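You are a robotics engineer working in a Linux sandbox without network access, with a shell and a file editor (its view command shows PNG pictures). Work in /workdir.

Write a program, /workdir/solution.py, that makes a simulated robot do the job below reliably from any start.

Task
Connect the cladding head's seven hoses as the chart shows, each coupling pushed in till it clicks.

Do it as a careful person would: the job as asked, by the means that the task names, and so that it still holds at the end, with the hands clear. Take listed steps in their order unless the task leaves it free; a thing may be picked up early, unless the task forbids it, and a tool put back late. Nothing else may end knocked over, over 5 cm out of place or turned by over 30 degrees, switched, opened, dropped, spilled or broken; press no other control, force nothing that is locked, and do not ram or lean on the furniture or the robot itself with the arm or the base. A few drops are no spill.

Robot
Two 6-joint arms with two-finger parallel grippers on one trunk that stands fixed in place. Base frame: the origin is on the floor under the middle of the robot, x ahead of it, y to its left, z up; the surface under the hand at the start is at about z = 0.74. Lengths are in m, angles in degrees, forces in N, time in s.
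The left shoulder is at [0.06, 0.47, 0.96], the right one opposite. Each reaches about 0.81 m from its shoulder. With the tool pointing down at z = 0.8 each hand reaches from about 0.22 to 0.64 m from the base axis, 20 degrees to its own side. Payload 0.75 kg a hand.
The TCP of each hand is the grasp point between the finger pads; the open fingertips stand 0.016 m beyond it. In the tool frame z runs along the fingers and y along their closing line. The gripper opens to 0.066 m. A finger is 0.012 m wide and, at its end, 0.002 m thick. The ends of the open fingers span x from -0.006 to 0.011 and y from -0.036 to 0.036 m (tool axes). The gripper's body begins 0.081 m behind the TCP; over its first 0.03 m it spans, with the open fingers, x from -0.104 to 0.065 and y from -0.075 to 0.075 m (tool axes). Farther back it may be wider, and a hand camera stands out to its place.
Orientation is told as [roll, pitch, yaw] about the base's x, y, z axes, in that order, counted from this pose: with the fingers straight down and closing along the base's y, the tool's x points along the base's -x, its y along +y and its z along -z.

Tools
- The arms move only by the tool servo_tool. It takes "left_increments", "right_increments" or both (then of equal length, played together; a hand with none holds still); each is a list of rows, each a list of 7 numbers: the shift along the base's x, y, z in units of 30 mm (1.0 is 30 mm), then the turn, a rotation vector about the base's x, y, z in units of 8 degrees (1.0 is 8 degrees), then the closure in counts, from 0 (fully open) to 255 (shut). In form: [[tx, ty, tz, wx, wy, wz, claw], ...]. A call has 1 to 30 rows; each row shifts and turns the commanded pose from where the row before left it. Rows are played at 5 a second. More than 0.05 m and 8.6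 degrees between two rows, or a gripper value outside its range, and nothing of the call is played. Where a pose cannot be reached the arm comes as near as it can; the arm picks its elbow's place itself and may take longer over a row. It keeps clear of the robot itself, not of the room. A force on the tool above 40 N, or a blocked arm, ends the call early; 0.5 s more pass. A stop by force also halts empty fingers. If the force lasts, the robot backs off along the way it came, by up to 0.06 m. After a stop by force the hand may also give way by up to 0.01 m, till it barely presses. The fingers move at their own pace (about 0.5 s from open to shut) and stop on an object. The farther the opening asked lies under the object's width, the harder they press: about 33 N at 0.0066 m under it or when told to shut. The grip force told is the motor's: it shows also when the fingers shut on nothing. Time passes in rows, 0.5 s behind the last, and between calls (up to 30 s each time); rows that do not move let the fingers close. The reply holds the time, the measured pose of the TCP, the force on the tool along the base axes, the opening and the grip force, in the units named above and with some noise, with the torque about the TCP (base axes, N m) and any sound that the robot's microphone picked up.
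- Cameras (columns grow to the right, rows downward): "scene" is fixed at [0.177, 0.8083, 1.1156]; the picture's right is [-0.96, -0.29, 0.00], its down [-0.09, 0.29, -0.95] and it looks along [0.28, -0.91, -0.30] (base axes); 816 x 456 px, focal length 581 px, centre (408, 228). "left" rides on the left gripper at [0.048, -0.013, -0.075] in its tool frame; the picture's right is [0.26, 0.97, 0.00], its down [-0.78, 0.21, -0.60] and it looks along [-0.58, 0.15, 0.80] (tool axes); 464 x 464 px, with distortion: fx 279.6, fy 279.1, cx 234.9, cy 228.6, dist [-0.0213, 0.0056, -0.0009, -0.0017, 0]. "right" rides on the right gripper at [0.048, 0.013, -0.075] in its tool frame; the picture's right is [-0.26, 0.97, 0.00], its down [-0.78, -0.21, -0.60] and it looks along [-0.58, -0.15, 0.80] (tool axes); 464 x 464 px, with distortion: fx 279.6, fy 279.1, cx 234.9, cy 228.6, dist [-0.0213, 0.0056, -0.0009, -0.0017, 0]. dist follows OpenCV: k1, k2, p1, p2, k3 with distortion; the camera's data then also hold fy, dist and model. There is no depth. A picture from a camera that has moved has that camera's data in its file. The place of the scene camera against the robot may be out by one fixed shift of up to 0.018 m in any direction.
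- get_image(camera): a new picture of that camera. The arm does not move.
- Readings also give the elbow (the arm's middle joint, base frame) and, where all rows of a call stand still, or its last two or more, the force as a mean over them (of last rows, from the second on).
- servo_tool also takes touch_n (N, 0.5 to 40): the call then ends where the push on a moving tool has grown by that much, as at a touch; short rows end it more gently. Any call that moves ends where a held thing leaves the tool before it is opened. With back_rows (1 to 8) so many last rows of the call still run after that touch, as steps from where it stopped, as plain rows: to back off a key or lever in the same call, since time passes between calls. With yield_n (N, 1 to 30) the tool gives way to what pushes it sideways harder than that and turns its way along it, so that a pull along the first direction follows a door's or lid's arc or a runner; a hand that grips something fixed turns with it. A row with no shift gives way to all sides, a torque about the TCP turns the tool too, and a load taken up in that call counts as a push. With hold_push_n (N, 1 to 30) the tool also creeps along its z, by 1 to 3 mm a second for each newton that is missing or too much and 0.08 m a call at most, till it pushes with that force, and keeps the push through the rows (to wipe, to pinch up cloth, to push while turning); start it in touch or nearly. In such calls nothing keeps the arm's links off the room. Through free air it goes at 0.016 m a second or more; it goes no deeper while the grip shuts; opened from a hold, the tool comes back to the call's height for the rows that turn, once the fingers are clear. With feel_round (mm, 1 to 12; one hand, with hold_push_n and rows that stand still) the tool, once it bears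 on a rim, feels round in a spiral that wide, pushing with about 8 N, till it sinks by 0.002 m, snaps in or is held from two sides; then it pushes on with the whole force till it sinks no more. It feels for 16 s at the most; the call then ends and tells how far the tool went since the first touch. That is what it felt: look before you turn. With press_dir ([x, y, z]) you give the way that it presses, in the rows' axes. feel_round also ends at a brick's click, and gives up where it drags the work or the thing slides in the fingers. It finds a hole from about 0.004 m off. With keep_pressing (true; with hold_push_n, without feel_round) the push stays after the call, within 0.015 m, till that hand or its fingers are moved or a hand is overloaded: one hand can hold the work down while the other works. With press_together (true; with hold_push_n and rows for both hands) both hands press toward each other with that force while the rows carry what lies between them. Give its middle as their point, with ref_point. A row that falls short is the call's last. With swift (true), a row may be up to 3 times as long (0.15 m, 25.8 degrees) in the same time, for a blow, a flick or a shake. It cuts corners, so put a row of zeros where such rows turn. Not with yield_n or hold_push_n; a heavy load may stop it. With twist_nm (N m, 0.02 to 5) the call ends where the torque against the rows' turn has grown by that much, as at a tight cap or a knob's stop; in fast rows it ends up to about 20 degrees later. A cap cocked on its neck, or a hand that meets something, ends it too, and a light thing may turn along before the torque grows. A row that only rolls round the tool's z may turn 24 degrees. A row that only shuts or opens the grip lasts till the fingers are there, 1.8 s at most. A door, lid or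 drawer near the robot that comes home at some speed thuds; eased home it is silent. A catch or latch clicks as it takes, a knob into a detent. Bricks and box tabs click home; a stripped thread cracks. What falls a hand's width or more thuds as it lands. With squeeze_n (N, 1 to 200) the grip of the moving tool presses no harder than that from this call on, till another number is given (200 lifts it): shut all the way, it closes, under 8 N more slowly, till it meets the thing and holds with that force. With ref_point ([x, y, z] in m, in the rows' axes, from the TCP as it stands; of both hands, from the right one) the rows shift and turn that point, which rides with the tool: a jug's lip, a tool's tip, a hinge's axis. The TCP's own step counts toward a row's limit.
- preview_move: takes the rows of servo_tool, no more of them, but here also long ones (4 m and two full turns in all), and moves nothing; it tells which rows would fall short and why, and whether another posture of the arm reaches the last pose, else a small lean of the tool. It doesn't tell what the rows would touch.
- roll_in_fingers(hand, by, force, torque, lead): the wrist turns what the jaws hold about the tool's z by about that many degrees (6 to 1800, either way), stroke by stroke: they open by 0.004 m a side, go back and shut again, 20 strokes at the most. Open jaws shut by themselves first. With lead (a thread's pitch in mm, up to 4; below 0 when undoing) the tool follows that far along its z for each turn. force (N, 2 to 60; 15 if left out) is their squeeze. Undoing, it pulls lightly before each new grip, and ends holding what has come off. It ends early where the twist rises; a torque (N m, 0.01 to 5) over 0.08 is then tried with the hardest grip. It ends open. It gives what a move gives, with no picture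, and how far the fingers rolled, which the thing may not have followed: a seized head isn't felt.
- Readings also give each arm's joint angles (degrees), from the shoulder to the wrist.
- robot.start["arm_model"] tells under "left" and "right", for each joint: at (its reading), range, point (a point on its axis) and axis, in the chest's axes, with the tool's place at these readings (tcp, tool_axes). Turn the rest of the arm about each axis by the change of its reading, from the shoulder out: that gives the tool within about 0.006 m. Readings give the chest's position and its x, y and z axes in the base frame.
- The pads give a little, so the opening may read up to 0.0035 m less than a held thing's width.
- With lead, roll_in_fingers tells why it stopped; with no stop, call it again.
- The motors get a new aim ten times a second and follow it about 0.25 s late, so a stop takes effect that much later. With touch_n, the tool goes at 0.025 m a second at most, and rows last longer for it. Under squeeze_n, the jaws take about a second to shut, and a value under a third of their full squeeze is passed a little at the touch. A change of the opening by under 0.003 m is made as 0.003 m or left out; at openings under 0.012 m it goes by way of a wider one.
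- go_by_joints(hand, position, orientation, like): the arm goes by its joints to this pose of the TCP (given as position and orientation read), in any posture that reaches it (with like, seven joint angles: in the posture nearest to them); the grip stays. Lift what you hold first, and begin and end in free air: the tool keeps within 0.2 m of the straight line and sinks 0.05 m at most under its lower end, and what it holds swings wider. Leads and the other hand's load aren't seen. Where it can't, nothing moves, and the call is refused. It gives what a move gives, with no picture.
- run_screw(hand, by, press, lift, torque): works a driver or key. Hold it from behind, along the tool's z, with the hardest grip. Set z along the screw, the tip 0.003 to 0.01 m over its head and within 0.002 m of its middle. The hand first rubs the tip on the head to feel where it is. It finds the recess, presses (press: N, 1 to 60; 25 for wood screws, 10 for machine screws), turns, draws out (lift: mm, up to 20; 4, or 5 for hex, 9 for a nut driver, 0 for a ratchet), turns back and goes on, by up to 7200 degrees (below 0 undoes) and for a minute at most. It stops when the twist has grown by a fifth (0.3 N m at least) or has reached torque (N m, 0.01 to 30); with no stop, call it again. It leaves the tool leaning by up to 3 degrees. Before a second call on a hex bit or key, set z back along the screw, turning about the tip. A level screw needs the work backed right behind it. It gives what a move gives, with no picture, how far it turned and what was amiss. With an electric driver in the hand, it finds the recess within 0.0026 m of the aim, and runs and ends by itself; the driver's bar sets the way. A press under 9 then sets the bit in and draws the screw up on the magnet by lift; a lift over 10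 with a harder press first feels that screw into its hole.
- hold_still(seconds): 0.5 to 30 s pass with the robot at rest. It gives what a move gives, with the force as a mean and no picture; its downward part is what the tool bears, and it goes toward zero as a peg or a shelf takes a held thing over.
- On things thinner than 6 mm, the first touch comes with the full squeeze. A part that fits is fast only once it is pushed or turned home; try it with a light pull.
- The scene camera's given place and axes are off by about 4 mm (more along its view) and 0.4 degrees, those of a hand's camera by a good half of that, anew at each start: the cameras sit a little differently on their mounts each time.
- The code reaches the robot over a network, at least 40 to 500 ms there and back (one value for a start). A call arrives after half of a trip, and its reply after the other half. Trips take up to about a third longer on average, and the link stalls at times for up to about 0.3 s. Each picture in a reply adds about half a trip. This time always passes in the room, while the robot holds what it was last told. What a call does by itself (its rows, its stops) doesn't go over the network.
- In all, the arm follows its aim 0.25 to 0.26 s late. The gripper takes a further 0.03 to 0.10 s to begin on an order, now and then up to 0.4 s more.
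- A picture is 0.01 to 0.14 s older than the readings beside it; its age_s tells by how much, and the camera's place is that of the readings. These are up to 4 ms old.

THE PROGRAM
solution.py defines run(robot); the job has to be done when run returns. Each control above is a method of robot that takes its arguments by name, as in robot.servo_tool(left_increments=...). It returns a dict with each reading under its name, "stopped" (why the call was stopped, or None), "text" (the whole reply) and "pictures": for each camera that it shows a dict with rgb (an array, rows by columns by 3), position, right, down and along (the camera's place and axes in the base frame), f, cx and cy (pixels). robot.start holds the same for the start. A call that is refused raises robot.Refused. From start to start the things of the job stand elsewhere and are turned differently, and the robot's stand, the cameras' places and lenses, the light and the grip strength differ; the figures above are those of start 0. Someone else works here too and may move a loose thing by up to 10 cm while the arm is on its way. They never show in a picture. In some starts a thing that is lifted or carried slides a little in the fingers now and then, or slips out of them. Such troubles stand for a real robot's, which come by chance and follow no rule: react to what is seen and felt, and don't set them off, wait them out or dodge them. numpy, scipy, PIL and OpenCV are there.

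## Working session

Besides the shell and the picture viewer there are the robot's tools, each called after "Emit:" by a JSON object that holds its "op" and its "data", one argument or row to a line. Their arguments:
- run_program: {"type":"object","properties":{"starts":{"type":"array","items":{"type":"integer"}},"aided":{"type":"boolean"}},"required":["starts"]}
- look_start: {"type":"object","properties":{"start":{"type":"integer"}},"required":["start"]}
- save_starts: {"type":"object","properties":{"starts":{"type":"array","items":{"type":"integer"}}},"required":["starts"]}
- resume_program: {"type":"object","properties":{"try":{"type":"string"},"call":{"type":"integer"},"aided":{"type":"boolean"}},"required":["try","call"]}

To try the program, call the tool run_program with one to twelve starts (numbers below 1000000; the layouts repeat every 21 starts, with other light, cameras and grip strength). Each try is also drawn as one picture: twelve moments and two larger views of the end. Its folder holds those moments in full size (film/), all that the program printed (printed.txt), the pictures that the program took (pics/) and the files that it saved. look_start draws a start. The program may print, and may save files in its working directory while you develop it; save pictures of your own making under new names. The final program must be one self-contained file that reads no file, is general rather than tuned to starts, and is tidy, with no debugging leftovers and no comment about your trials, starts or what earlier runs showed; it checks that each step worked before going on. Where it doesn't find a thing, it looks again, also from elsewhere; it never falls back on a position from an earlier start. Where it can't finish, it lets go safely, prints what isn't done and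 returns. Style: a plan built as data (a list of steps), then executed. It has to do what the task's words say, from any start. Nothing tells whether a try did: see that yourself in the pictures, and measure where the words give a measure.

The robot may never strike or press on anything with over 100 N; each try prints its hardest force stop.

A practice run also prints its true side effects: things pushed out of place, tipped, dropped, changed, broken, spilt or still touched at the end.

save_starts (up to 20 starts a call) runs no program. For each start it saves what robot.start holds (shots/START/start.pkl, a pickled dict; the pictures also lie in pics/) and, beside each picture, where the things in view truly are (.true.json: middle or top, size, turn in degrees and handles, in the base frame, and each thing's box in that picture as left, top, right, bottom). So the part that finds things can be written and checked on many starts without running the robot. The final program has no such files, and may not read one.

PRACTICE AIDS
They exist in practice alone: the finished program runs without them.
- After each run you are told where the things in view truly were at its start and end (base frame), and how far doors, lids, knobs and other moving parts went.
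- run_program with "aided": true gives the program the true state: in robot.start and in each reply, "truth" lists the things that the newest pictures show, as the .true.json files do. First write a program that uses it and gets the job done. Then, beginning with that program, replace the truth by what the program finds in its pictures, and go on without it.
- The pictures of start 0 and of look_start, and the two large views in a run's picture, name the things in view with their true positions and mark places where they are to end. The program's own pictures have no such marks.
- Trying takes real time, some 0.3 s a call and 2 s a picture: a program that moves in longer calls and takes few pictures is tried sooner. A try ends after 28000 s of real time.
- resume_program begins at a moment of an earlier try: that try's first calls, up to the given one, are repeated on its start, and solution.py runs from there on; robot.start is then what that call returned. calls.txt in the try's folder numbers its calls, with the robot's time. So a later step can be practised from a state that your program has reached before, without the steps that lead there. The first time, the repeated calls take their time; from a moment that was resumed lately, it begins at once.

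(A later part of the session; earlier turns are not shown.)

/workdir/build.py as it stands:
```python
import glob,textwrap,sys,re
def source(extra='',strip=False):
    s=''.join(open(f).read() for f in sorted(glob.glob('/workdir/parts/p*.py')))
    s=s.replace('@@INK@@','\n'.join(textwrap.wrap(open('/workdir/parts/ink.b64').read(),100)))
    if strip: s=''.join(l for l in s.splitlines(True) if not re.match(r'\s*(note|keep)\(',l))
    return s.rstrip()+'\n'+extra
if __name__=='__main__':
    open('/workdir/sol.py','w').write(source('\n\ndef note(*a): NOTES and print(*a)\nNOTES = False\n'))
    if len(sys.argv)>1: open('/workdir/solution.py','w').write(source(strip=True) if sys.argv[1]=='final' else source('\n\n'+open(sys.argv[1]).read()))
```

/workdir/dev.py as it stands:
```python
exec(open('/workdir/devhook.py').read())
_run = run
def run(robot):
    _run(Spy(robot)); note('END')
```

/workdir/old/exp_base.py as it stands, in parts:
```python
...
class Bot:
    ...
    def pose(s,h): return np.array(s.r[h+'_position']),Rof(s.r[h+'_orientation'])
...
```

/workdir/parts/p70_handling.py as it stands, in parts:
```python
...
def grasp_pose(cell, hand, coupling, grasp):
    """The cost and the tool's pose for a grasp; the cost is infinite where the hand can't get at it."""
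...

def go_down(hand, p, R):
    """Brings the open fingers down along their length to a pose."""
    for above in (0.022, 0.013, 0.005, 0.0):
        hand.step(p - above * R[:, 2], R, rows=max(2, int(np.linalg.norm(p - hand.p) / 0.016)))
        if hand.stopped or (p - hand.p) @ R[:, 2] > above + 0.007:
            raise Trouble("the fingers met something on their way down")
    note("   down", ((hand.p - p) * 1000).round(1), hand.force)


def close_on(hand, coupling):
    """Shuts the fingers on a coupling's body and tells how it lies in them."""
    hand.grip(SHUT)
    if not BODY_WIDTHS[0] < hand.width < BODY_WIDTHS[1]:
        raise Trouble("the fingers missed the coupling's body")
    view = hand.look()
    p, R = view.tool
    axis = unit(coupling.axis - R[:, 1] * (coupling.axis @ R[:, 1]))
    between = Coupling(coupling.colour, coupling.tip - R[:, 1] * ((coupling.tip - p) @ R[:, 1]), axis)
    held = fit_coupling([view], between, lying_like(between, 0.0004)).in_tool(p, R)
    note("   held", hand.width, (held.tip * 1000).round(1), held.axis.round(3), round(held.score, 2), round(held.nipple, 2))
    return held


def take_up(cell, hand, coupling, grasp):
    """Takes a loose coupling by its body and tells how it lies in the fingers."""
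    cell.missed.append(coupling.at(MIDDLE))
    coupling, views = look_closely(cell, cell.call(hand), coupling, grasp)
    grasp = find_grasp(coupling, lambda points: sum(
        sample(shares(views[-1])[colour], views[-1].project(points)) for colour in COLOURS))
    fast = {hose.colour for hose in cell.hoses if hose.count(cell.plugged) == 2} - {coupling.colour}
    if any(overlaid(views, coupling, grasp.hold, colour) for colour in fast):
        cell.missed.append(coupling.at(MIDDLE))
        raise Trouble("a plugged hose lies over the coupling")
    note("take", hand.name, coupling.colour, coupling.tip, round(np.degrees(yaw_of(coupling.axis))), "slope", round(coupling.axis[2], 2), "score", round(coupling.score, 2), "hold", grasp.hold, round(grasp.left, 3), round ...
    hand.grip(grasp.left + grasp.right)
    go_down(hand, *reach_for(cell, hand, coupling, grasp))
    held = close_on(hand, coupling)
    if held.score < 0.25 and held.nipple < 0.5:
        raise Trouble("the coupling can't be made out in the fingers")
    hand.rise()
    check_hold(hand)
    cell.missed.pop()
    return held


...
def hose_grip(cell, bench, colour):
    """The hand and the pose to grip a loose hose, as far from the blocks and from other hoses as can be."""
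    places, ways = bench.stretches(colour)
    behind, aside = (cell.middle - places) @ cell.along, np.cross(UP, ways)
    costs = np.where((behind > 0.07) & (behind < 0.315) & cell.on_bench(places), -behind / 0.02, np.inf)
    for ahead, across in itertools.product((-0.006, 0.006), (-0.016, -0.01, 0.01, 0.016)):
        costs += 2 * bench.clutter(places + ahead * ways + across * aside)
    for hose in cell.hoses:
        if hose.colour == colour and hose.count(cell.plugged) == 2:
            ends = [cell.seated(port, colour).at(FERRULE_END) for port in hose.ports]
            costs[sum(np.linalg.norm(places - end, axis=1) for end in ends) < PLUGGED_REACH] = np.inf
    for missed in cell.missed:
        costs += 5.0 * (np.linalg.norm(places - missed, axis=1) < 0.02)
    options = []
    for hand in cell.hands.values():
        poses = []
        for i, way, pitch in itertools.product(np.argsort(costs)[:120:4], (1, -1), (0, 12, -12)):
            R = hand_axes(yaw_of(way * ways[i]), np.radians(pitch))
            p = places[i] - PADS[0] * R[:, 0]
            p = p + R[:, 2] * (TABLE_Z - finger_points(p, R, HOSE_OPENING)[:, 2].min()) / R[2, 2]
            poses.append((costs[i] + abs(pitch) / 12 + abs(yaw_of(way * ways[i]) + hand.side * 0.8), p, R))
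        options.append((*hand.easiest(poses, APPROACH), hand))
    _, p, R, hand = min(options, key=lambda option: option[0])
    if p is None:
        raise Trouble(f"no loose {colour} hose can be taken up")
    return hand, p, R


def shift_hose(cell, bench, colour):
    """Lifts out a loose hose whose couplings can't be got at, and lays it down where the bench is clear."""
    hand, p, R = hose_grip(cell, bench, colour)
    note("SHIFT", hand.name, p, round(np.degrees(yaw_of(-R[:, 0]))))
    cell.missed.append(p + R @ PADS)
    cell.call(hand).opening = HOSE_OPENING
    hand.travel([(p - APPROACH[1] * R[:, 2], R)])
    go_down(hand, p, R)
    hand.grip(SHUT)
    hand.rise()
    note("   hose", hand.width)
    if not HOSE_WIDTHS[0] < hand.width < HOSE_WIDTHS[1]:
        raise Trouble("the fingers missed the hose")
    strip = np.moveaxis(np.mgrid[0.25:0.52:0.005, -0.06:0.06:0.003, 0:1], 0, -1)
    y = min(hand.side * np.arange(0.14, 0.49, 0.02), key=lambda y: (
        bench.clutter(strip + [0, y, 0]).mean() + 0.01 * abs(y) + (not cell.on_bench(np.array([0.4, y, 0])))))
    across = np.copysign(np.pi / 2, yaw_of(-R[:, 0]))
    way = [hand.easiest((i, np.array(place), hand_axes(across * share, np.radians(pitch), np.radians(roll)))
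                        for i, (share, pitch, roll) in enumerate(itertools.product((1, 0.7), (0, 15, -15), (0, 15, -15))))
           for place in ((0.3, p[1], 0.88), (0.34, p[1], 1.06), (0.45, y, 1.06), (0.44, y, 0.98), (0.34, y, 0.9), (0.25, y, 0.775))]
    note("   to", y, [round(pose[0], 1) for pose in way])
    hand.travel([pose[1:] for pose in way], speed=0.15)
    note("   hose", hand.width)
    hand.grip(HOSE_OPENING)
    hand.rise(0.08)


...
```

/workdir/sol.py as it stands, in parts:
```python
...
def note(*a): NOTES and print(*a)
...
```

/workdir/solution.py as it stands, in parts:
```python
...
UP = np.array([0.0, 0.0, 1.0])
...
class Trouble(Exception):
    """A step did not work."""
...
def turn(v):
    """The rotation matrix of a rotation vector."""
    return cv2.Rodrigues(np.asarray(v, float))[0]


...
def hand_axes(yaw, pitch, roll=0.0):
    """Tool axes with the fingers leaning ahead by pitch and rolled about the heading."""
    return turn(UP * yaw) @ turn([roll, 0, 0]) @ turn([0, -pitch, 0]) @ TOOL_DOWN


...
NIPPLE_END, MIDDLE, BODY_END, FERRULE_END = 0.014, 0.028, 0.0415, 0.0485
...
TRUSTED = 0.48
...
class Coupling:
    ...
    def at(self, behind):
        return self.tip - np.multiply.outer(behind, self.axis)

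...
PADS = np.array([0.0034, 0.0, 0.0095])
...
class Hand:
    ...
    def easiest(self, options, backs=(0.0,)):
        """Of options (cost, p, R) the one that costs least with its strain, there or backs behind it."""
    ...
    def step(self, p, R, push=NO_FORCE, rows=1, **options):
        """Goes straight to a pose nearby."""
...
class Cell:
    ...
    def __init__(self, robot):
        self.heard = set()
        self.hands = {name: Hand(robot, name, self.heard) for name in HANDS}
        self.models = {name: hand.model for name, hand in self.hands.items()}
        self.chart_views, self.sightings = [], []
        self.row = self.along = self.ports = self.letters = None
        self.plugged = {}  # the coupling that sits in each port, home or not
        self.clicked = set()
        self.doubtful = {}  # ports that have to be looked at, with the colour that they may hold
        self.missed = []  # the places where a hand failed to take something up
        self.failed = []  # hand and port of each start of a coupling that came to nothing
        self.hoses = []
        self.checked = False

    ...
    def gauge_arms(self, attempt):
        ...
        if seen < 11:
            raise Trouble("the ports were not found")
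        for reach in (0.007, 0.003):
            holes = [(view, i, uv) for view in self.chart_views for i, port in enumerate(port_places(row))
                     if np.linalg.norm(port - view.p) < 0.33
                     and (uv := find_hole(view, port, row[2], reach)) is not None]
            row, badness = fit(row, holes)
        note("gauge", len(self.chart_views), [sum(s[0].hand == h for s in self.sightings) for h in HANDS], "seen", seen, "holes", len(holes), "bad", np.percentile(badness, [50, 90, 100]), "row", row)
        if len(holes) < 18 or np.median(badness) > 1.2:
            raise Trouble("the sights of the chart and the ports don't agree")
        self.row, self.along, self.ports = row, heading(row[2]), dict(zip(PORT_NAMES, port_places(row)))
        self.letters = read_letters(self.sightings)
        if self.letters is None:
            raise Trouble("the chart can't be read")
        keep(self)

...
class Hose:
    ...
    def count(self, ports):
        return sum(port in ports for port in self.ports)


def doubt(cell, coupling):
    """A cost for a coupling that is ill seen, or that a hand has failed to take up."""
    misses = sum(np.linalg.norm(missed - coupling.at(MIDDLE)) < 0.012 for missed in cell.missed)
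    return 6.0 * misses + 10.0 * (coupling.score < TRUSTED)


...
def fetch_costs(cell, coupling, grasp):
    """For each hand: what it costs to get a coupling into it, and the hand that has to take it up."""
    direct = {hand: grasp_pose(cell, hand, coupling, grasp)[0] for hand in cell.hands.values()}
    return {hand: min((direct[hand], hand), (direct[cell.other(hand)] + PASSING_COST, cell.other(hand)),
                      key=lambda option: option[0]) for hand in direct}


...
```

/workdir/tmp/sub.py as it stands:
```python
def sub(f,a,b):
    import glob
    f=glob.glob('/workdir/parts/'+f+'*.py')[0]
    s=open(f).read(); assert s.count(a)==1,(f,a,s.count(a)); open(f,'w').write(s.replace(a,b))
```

View /workdir/tmp/a.png

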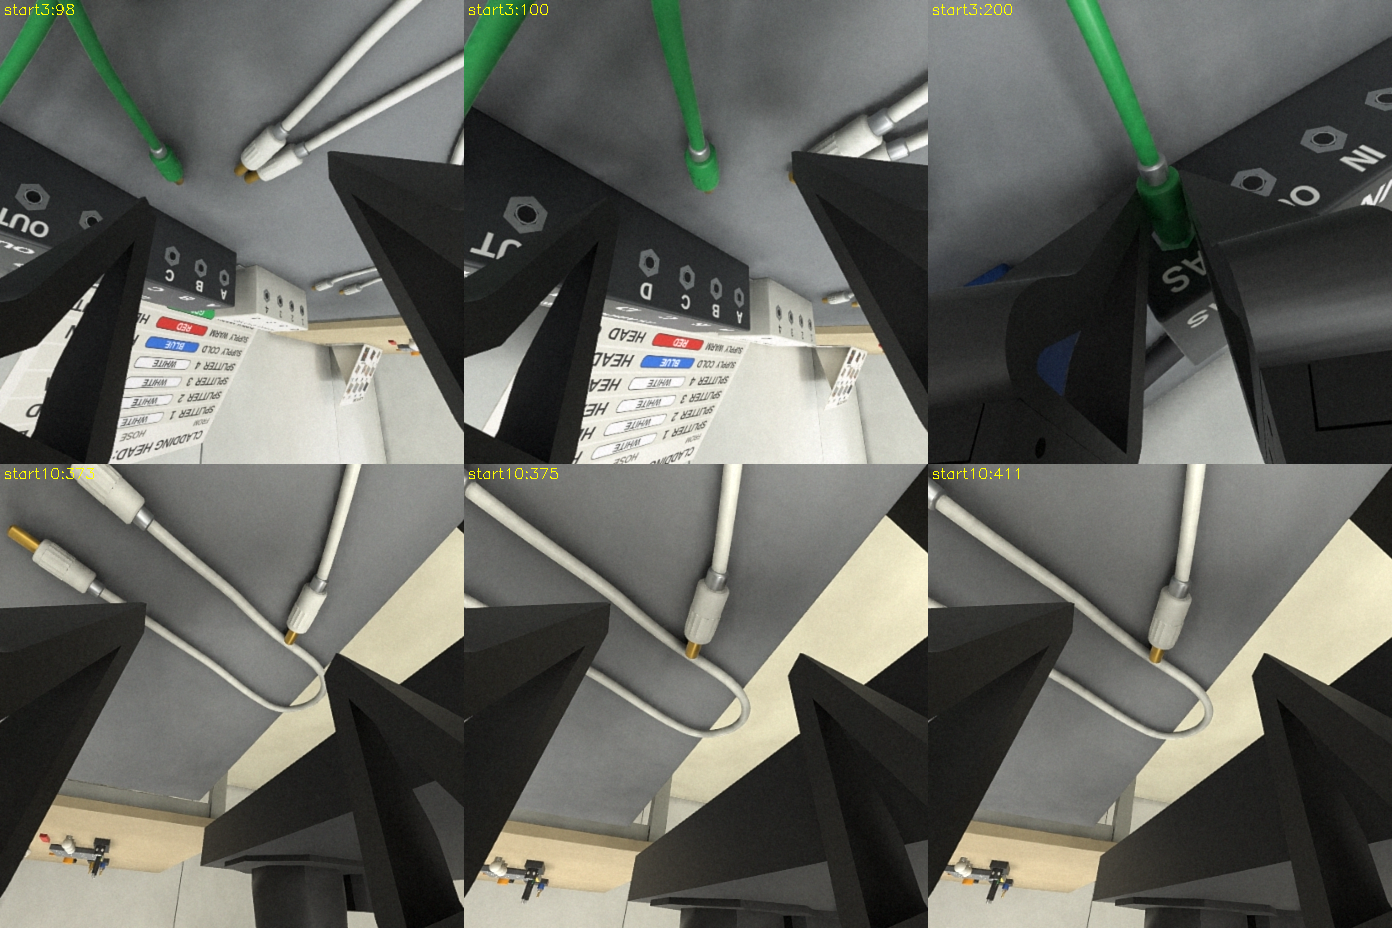

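```bash
cd /workdir && cat > tmp/e32.py <<'E'
from sub import sub
s=open('/workdir/parts/p70_handling.py').read()
a=s.index('def go_down'); b=s.index('def close_on')
s=s[:a]+'''def go_down(hand, p, R):
    """Brings the open fingers down along their length to a pose."""
    def short():
        return (p - hand.p) @ R[:, 2]
    for above in (0.022, 0.013, 0.005, 0.0):
        hand.step(p - above * R[:, 2], R, rows=max(2, int(short() / 0.016)))
        if not hand.stopped and short() > above + 0.004 and hand.force[2] < 4:
            hand.step(p - above * R[:, 2], R)
        if hand.stopped or short() > above + 0.007:
            raise Trouble("the fingers met something on their way down")
    note("   down", ((hand.p - p) * 1000).round(1), hand.force)


'''+s[b:]
open('/workdir/parts/p70_handling.py','w').write(s)
sub('p70','''    cell.missed.append(coupling.at(MIDDLE))
    coupling, views =''','''    cell.missed.append((hand, coupling.at(MIDDLE)))
    coupling, views =''')
sub('p70','''        cell.missed.append(coupling.at(MIDDLE))
''','''        cell.missed.append(cell.missed[-1])
''')
sub('p70','    for missed in cell.missed:\n','    for _, missed in cell.missed:\n')
sub('p70','cell.missed.append(p + R @ PADS)','cell.missed.append((hand, p + R @ PADS))')
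sub('p60','self.missed = []  # the places where a hand failed to take something up','self.missed = []  # hand and place of each failure to take something up')
sub('p60','''        if len(holes) < 18 or np.median(badness) > 1.2:
''','''        if len(holes) < 18:
            raise Trouble("the ports were not seen often enough")
        if np.median(badness) > 1.2:
            self.chart_views, self.sightings = [], []
''')
sub('p90','''def doubt(cell, coupling):
    """A cost for a coupling that is ill seen, or that a hand has failed to take up."""
    misses = sum(np.linalg.norm(missed - coupling.at(MIDDLE)) < 0.012 for missed in cell.missed)
    return 6.0 * misses + 10.0 * (coupling.score < TRUSTED)
''','''def misses(cell, coupling):
    """The hands that have failed to take a coupling up where it lies, once for each failure."""
    return [hand for hand, place in cell.missed if np.linalg.norm(place - coupling.at(MIDDLE)) < 0.012]


def doubt(cell, coupling):
    """A cost for a coupling that is ill seen, or that a hand has failed to take up."""
    return 6.0 * len(misses(cell, coupling)) + 10.0 * (coupling.score < TRUSTED)
''')
sub('p90','''    direct = {hand: grasp_pose(cell, hand, coupling, grasp)[0] for hand in cell.hands.values()}
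''','''    direct = {hand: grasp_pose(cell, hand, coupling, grasp)[0] + 3.0 * misses(cell, coupling).count(hand)
              for hand in cell.hands.values()}
''')
E
cd tmp && python3 e32.py && cd .. && grep -n "misses" parts/*.py; python3 build.py final && python3 -m pyflakes solution.py 2>&1 | head; awk 'length>120{print FILENAME": "FNR": "length}' solution.py; wc solution.py; cat parts/p20_chart.py; sed -n 30,200p parts/p30_ports.py; sed -n 15,130p parts/p45_bench.py
```

```text
parts/p40_couplings.py:162:        def misses(x):
parts/p40_couplings.py:167:            return np.r_[np.concatenate(misses(x)), prior(*moved(x))]
parts/p90_plan.py:23:def misses(cell, coupling):
parts/p90_plan.py:30:    return 6.0 * len(misses(cell, coupling)) + 10.0 * (coupling.score < TRUSTED)
parts/p90_plan.py:43:    direct = {hand: grasp_pose(cell, hand, coupling, grasp)[0] + 3.0 * misses(cell, coupling).count(hand)
python3.13: No module named pyflakes
solution.py: 1105: 122
solution.py: 1560: 122
solution.py: 1561: 132
 2038 11681 97693 solution.py
# ---------------------------------------------------------------- the chart

# The chart's print at one pixel a millimetre. It is the landmark by which the arms are gauged.
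CHART_INK = """
@@INK@@
"""
CHART = 1 - np.unpackbits(np.frombuffer(zlib.decompress(base64.b64decode(CHART_INK)), np.uint8)
                          ).reshape(240, 420).astype(np.float32)
CHART_TILT = np.radians(30)
CHART_TOP_Z = 1.005
CHART_LETTERS = "BDAC"  # as they stand in CHART, from the top


def letter_cell(row):
    return slice(63 + 30 * row, 85 + 30 * row), slice(362, 388)


def chart_frame(place):
    """Top left corner and axes (right, down, into the sheet) of a chart at x, y, yaw."""
    right = heading(place[2] - np.pi / 2)
    down = -heading(place[2]) * np.sin(CHART_TILT) - UP * np.cos(CHART_TILT)
    return np.array([place[0], place[1], CHART_TOP_Z]), np.c_[right, down, np.cross(right, down)]


def on_sheet(pixels):
    pixels = np.asarray(pixels, float)
    return np.concatenate([(pixels + 0.5) / 1000, np.zeros(pixels.shape[:-1] + (1,))], -1)


def flat_chart(view, pose):
    """The chart as a camera sees it from a pose in the chart's own frame, laid flat."""
    grid = np.stack(np.meshgrid(np.arange(420), np.arange(240)), -1)
    uv = view.project(on_sheet(grid), pose)
    paper = cv2.morphologyEx(view.grey, cv2.MORPH_CLOSE, np.ones((11, 11)))
    seen = cv2.erode(paper, np.ones((3, 3))) > 0.5 * np.percentile(view.grey, 90)
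    return sample(view.grey, uv), sample(seen.astype(np.float32), uv) > 0.99


class ChartFinder:
    """Tells from where a picture shows the chart."""

    def __init__(self):
        self.sift = cv2.SIFT_create()
        self.soft = cv2.GaussianBlur(CHART, (0, 0), 0.9)
        self.keys, self.descriptors = self.sift.detectAndCompute((60 + 160 * self.soft).astype(np.uint8), None)
        corners = cv2.goodFeaturesToTrack(self.soft, 130, 0.1, 16, blockSize=11).reshape(-1, 2)
        self.patches = [(x, y) for x, y in corners.astype(int) if 16 <= x < 404 and 16 <= y < 224]

    def rough_pose(self, view):
        """Matches the print with the picture, laid flat on a plane that leans like the chart."""
        corner, axes = chart_frame([0.82, 0.65, 0.0])
        corner = corner - 0.15 * axes[:, 1]
        grid = np.stack(np.meshgrid(np.arange(1000), np.arange(520)), -1)
        uv = view.project(corner + on_sheet(grid) @ axes.T, view.told)
        flat = sample(view.grey, uv) * 220 / np.percentile(view.grey, 90)
        keys, descriptors = self.sift.detectAndCompute(np.clip(flat, 0, 255).astype(np.uint8), None)
        if len(keys) < 12:
            return None
        pairs = [m for near in cv2.BFMatcher().knnMatch(descriptors, self.descriptors, k=4) for m in near
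                 if m.distance < min(330, 1.25 * near[0].distance)
                 and abs(wrap(np.radians(keys[m.queryIdx].angle - self.keys[m.trainIdx].angle))) < 0.5]
        if len(pairs) < 12:
            return None
        printed = np.array([self.keys[m.trainIdx].pt for m in pairs])
        shown = np.array([keys[m.queryIdx].pt for m in pairs])
        warp, inliers = cv2.findHomography(printed, shown, cv2.USAC_DEFAULT, 3.0, maxIters=20000)
        if warp is None or len(np.unique(printed[inliers.ravel() > 0].round(), axis=0)) < 12:
            return None
        good = inliers.ravel() > 0
        found, r, t = cv2.solvePnP(on_sheet(printed[good]), sample(uv.astype(np.float32), shown[good]),
                                   view.K, view.dist)
        return (-turn(r).T @ t.ravel(), turn(r).T) if found else None

    def matches(self, view, pose, reach):
        flat, seen = flat_chart(view, pose)
        points, shown = [], []
        for x, y in self.patches:
            window = slice(y - 11 - reach, y + 12 + reach), slice(x - 11 - reach, x + 12 + reach)
            if seen[window].all():
                dx, dy, score = peak(cv2.matchTemplate(
                    flat[window], self.soft[y - 11:y + 12, x - 11:x + 12], cv2.TM_CCOEFF_NORMED))
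                if score > 0.72:
                    points.append((x, y))
                    shown.append((x + dx - reach, y + dy - reach))
        if len(points) < 10:
            return None
        return on_sheet(points), view.project(on_sheet(shown), pose)

    def sighting(self, view, pose=None):
        """The camera's pose in the chart's frame with its covariance, or None."""
        pose = pose or self.rough_pose(view)
        for reach in (5, 3, 2):
            found = pose and self.matches(view, pose, reach)
            if not found:
                return None
            points, uv = found

            def moved(x, pose=pose):
                return pose[0] + x[:3], turn(x[3:]) @ pose[1]
            fit = least_squares(lambda x: (view.project(points, moved(x)) - uv).ravel(), np.zeros(6),
                                loss="cauchy", f_scale=0.3)
            pose = moved(fit.x)
        if np.median(np.abs(fit.fun)) > 0.25:
            return None
        noise = np.linalg.inv(fit.jac.T @ fit.jac / 0.2 ** 2 + np.eye(6))
        return pose, noise + np.diag([0.0003] * 3 + [np.radians(0.05)] * 3) ** 2


def read_letters(sightings):
    """The head's ports that the chart gives for splitter ports 1 to 4, or None."""
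    soft = cv2.GaussianBlur(CHART, (0, 0), 0.9)
    scores = np.zeros((4, 4))
    for view, pose, _ in sightings:
        flat, seen = flat_chart(view, pose)
        for row, letter in itertools.product(range(4), repeat=2):
            rows, columns = letter_cell(row)
            cell = slice(rows.start - 2, rows.stop + 2), slice(columns.start - 3, columns.stop + 3)
            if seen[cell].all():
                match = cv2.matchTemplate(flat[cell], soft[letter_cell(letter)], cv2.TM_CCOEFF_NORMED)
                scores[row, letter] = max(scores[row, letter], match.max())
    rows, letters = linear_sum_assignment(-scores)
    if np.sort(scores[rows, letters])[1] < 0.8:
        return None
    return [CHART_LETTERS[i] for i in letters]


    x, y, score = peak(hole_scores(view, face_grid(centre, yaw, n + 12, n + 12)))
    if score < 0.75:
        return None
    return view.project(centre + HOLE_PIXEL * ((x - n) * heading(yaw - np.pi / 2) - (y - n) * UP))


def find_row(views):
    """The row of ports that most sights of a hole agree with, and how many ports were seen."""
    origins, rays = [], []
    grid = face_grid(np.array([0.55, 0.0, PORT_Z]), 0.0, 1200, 120)
    for view in views:
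        scores = hole_scores(view, grid)
        tops = (scores > 0.75) & (scores == cv2.dilate(scores, np.ones((15, 15))))
        for spot in grid[12:-12, 12:-12][tops]:
            if np.linalg.norm(spot - view.p) < 0.4:
                origins.append(view.p)
                rays.append(unit(spot - view.p))
    if len(rays) < 6:
        return None, 0
    origins, rays = np.array(origins), np.array(rays)
    spots = origins + rays * ((PORT_Z - origins[:, 2]) / np.minimum(rays[:, 2], -0.05))[:, None]
    best = (0, 0, None)
    for yaw in np.radians(np.arange(-12, 12.1, 0.5)):
        firsts = (spots[:, None] - PORT_OFFSETS[:, None] * heading(yaw - np.pi / 2)).reshape(-1, 3)
        apart = firsts[:, None] - firsts
        near = (np.abs(apart @ heading(yaw)) < 0.006) & (np.abs(apart @ heading(yaw + np.pi / 2)) < 0.005)
        per_port = near.reshape(len(firsts), -1, 14).sum(1)
        votes = np.sqrt(per_port).sum(1)
        i = votes.argmax()
        if votes[i] > best[0]:
            best = (votes[i], np.count_nonzero(per_port[i]), np.r_[firsts[near[i]].mean(0)[:2], yaw])
    return best[2], best[1]


def gauge(models, sightings, row=None, holes=()):
    """Fits the arms' errors and the places of the chart and the ports to what was seen.

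    sightings holds (view, pose in the chart's frame, covariance), holes (view, port, pixel).
    Returns the chart's place, the row of ports and how badly each sighting and hole fits."""
    views = {id(item[0]): item[0] for item in (*sightings, *holes)}
    torques = {key: models[view.hand].weight_torques(view.joints) for key, view in views.items()}
    weights = [np.linalg.inv(np.linalg.cholesky(covariance)) for _, _, covariance in sightings]
    guesses = []
    for view, (p, R), _ in sightings:
        axes = view.told[1] @ R.T
        guesses.append([*(view.told[0] - axes @ p)[:2], yaw_of(axes[:, 2])])

    def errors_of(x, hand):
        return ERROR_MEAN + ERROR_SPREAD * x[6:].reshape(2, -1)[HANDS.index(hand)]

    def misfits(x):
        cameras = {}
        for key, view in views.items():
            model, errors = models[view.hand], errors_of(x, view.hand)
            tool = model.chain(view.joints + model.offsets(torques[key], errors))
            cameras[key] = model.camera_on(*tool[:2], errors)
        (corner, axes), ports = chart_frame(x[:3]), port_places(x[3:6])
        rows = []
        for (view, (p, R), _), weight in zip(sightings, weights):
            at, looks = cameras[id(view)]
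            rows.append(weight @ np.r_[(at - corner) @ axes - p, cv2.Rodrigues(axes.T @ looks @ R.T)[0].ravel()])
        return rows + [(view.project(ports[port], cameras[id(view)]) - uv) / 0.6 for view, port, uv in holes]

    first = np.r_[np.median(guesses, 0), np.zeros(3) if row is None else row]
    x = np.r_[first, np.zeros(2 * len(ERROR_MEAN))]
    trust = np.ones(len(sightings) + len(holes))

    def weighted(x):
        return np.concatenate([rows * t for rows, t in zip(misfits(x), trust)] + [x[:6] - first, x[6:]])
    for _ in range(4):
        x = least_squares(weighted, x, max_nfev=4, x_scale="jac").x
        badness = np.array([np.sqrt(np.mean(rows ** 2)) for rows in misfits(x)])
        trust = 1 / np.sqrt(1 + (badness / max(2.0, 1.5 * np.median(badness))) ** 4)
    for hand in HANDS:
        models[hand].errors = errors_of(x, hand)
    return x[:3], x[3:6], badness


class Bench:
    """A map of the hoses and the loose couplings, from pictures taken above them."""

    def __init__(self, views, possible):
        x, y = MAP_CORNER[:, None, None] + MAP_PIXEL * np.mgrid[:266, :960]
        grid = np.stack([x, y, np.full_like(x, HOSE_Z)], -1)
        sums, total = dict.fromkeys(COLOURS, 0.0), 1e-6
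        for view in views:
            uv = view.project(grid)
            weight = (sample(view.free, uv) > 0.99) * (0.3 / np.linalg.norm(grid - view.p, axis=-1)) ** 14
            total = total + weight
            for colour in COLOURS:
                sums[colour] = sums[colour] + weight * sample(shares(view)[colour], uv)
        self.maps = {}
        for colour in COLOURS:
            share = (sums[colour] / total).astype(np.float32)
            wide = cv2.morphologyEx(share, cv2.MORPH_OPEN, np.ones((19, 19)))
            self.maps[colour] = cv2.GaussianBlur(share - wide, (0, 0), 0.9)
        self.loose, self.ways = find_couplings(views, possible), {}

    def of_colour(self, colour):
        return [coupling for coupling in self.loose if coupling.colour == colour]

    def clutter(self, points):
        return sum(map_at(chart, points) for chart in self.maps.values())

    def stretches(self, colour):
        """Places on the hoses of a colour, with the hose's heading at each."""
        chart = self.maps[colour]
        xx, yy, xy = (ndimage.gaussian_filter(chart, 3.0, order=order) for order in ((2, 0), (0, 2), (1, 1)))
        yaws = 0.5 * np.arctan2(2 * xy, xx - yy)
        cells = np.argwhere(chart > 0.6)
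        places = np.c_[MAP_CORNER + MAP_PIXEL * cells, np.full(len(cells), HOSE_Z)]
        ways = np.array([heading(yaw) for yaw in yaws[tuple(cells.T)]]).reshape(-1, 3)

        def beside(ahead, aside):
            return map_at(chart, places + ahead * ways + aside * np.cross(UP, ways))
        middle = ((np.abs(beside(0, 0.003) - beside(0, -0.003)) < 0.25)
                  & (np.minimum(beside(0.008, 0), beside(-0.008, 0)) > 0.4))
        return places[middle], ways[middle]

    def follow(self, coupling):
        """The likely ways of a coupling's hose: for each step their places, headings, costs and forerunners."""
        if coupling in self.ways:
            return self.ways[coupling]
        places, yaws = coupling.at([FERRULE_END])[:, :2], np.array([yaw_of(-coupling.axis)])
        bends, costs = np.zeros(1), np.zeros(1)
        choices, steps = np.radians([-24, -16, -9, -4, 0, 4, 9, 16, 24]), []
        for _ in range(HOSE_STEPS + 3):
            parents = np.repeat(np.arange(len(yaws)), len(choices))
            bend = np.tile(choices, len(yaws))
            yaws = yaws[parents] + bend
            places = places[parents] + HOSE_STEP * np.c_[np.cos(yaws), np.sin(yaws)]
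            costs = (costs[parents] + 1 - np.minimum(map_at(self.maps[coupling.colour], places) / 0.8, 1)
                     + 3 * bend ** 2 + 8 * (bend - bends[parents]) ** 2)
            order = np.argsort(costs)
            cells = np.round(np.c_[places / 0.0025, yaws / 0.15][order]).astype(np.int64) @ [1 << 24, 1 << 12, 1]
            kept = order[np.sort(np.unique(cells, return_index=True)[1])[:1200]]
            places, yaws, bends, costs = places[kept], yaws[kept], bend[kept], costs[kept]
            steps.append((places, yaws, costs, parents[kept]))
        self.ways[coupling] = steps
        return steps

    def way(self, coupling, other):
        """How ill the best way from a coupling fits a hose that ends at another, and its last step."""
        raised = other.tip[2] > TABLE_Z + 0.025
        short, play = (8, 0.008) if raised else (0, 0.003)
        end, best = other.at(FERRULE_END + HOSE_STEP * short)[:2], (UNTRACED, None, None)
        for step in range(HOSE_STEPS - short - 8, HOSE_STEPS - short + 3):
            places, yaws, costs, _ = self.follow(coupling)[step]
            costs = (costs + (np.linalg.norm(places - end, axis=1) / play) ** 2
                     + (wrap(yaws - yaw_of(other.axis)) / 0.3) ** 2 + ((step + 1.5 + short - HOSE_STEPS) / 2) ** 2)
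            if costs.min() < best[0]:
                best = costs.min(), step, costs.argmin()
        return best

    def path(self, coupling, ends=()):
        """The places along a coupling's hose, as far as it can be followed."""
        others = [other for other in (*self.of_colour(coupling.colour), *ends) if other is not coupling]
        _, step, index = min([(UNTRACED, 55, 0)] + [self.way(coupling, other) for other in others],
                             key=lambda way: way[0])
        path = []
        for places, _, _, parents in self.follow(coupling)[step::-1]:
            path.append(places[index])
            index = parents[index]
        return np.array(path[::-1])

    def curl(self, coupling):
        """1 if a coupling's hose bends round to its left, -1 if to its right."""
        return 1 if cv2.contourArea(self.path(coupling).astype(np.float32), oriented=True) < 0 else -1

    def mates(self, plugged):
        """How ill each loose coupling fits as a plugged one's other end, with the rest paired off."""
        loose = self.of_colour(plugged.colour)
        trusted = [coupling for coupling in loose if coupling.score > TRUSTED][:9]
        pairs = {frozenset(pair): min(self.way(*pair)[0], self.way(*pair[::-1])[0])
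                 for pair in itertools.combinations(trusted, 2)}

        def paired(rest):
            if len(rest) < 2:
                return len(rest) * UNTRACED / 2
            return min(UNTRACED / 2 + paired(rest[1:]),
                       *(pairs[frozenset((rest[0], other))] + paired([c for c in rest[1:] if c is not other])
                         for other in rest[1:]))
        rests = {coupling: paired([c for c in trusted if c is not coupling]) for coupling in loose}
        return {coupling: min(self.way(coupling, plugged)[0], 25.0) + 0.3 * (rest - min(rests.values()))
                for coupling, rest in rests.items()}
```

```bash
cd /workdir && cat > tmp/e33.py <<'E'
from sub import sub
sub('p90','def misses(cell, coupling):','def missed_by(cell, coupling):')
sub('p90','len(misses(cell, coupling))','len(missed_by(cell, coupling))')
sub('p90','3.0 * misses(cell, coupling).count','3.0 * missed_by(cell, coupling).count')
sub('p55','''    R = turn(UP * yaw) @ turn([0, -rise, 0]) @ turn([roll, 0, 0]) @ np.array([held.axis, left, np.cross(held.axis, left)])
''','''    axes = np.array([held.axis, left, np.cross(held.axis, left)])
    R = turn(UP * yaw) @ turn([0, -rise, 0]) @ turn([roll, 0, 0]) @ axes
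''')
sub('p70','''    way = [hand.easiest((i, np.array(place), hand_axes(across * share, np.radians(pitch), np.radians(roll)))
                        for i, (share, pitch, roll) in enumerate(itertools.product((1, 0.7), (0, 15, -15), (0, 15, -15))))
           for place in ((0.3, p[1], 0.88), (0.34, p[1], 1.06), (0.45, y, 1.06), (0.44, y, 0.98), (0.34, y, 0.9), (0.25, y, 0.775))]
''','''    turns = [hand_axes(across * share, np.radians(pitch), np.radians(roll))
             for share, pitch, roll in itertools.product((1, 0.7), (0, 15, -15), (0, 15, -15))]
    places = np.array([(0.3, p[1], 0.88), (0.34, p[1], 1.06), (0.45, y, 1.06), (0.44, y, 0.98), (0.34, y, 0.9),
                       (0.25, y, 0.775)])
    way = [hand.easiest((i, place, axes) for i, axes in enumerate(turns)) for place in places]
''')
E
cd tmp && python3 e33.py && cd .. && cat > lint.py <<'E'
import ast,re,collections
s=open('/workdir/solution.py').read(); t=ast.parse(s)
words=collections.Counter(re.findall(r'[A-Za-z_]\w*',s))
names=set()
for n in ast.walk(t):
    if isinstance(n,(ast.FunctionDef,ast.ClassDef)): names.add(n.name)
    if isinstance(n,(ast.Import,ast.ImportFrom)): names|={a.asname or a.name for a in n.names}
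    if isinstance(n,ast.Name) and isinstance(n.ctx,ast.Store): names.add(n.id)
    if isinstance(n,ast.Attribute) and isinstance(n.ctx,ast.Store): names.add(n.attr)
print('once:',[n for n in names if words[n]==1])
for f in ast.walk(t):
    if isinstance(f,ast.FunctionDef):
        loads={n.id for n in ast.walk(f) if isinstance(n,ast.Name) and isinstance(n.ctx,ast.Load)}
        st={n.id for n in ast.walk(f) if isinstance(n,ast.Name) and isinstance(n.ctx,ast.Store)}|{a.arg for a in f.args.args}
        u=[x for x in st-loads if not x.startswith('_') and x!='self']
        if u: print(f.name,'unused',u)
        for a,d in zip(f.args.args[::-1],f.args.defaults[::-1]): pass
print('long:',[i+1 for i,l in enumerate(s.split('\n')) if len(l)>120])
print('debug:',re.findall(r'.*\b(?:note|keep|open|truth|pickle)\(.*',s))
E
python3 build.py final && python3 lint.py && cp solution.py old/final_a.py && python3 build.py dev.py && python3 -c "import sol"
```

```text
once: ['__str__']
long: []
debug: []
```

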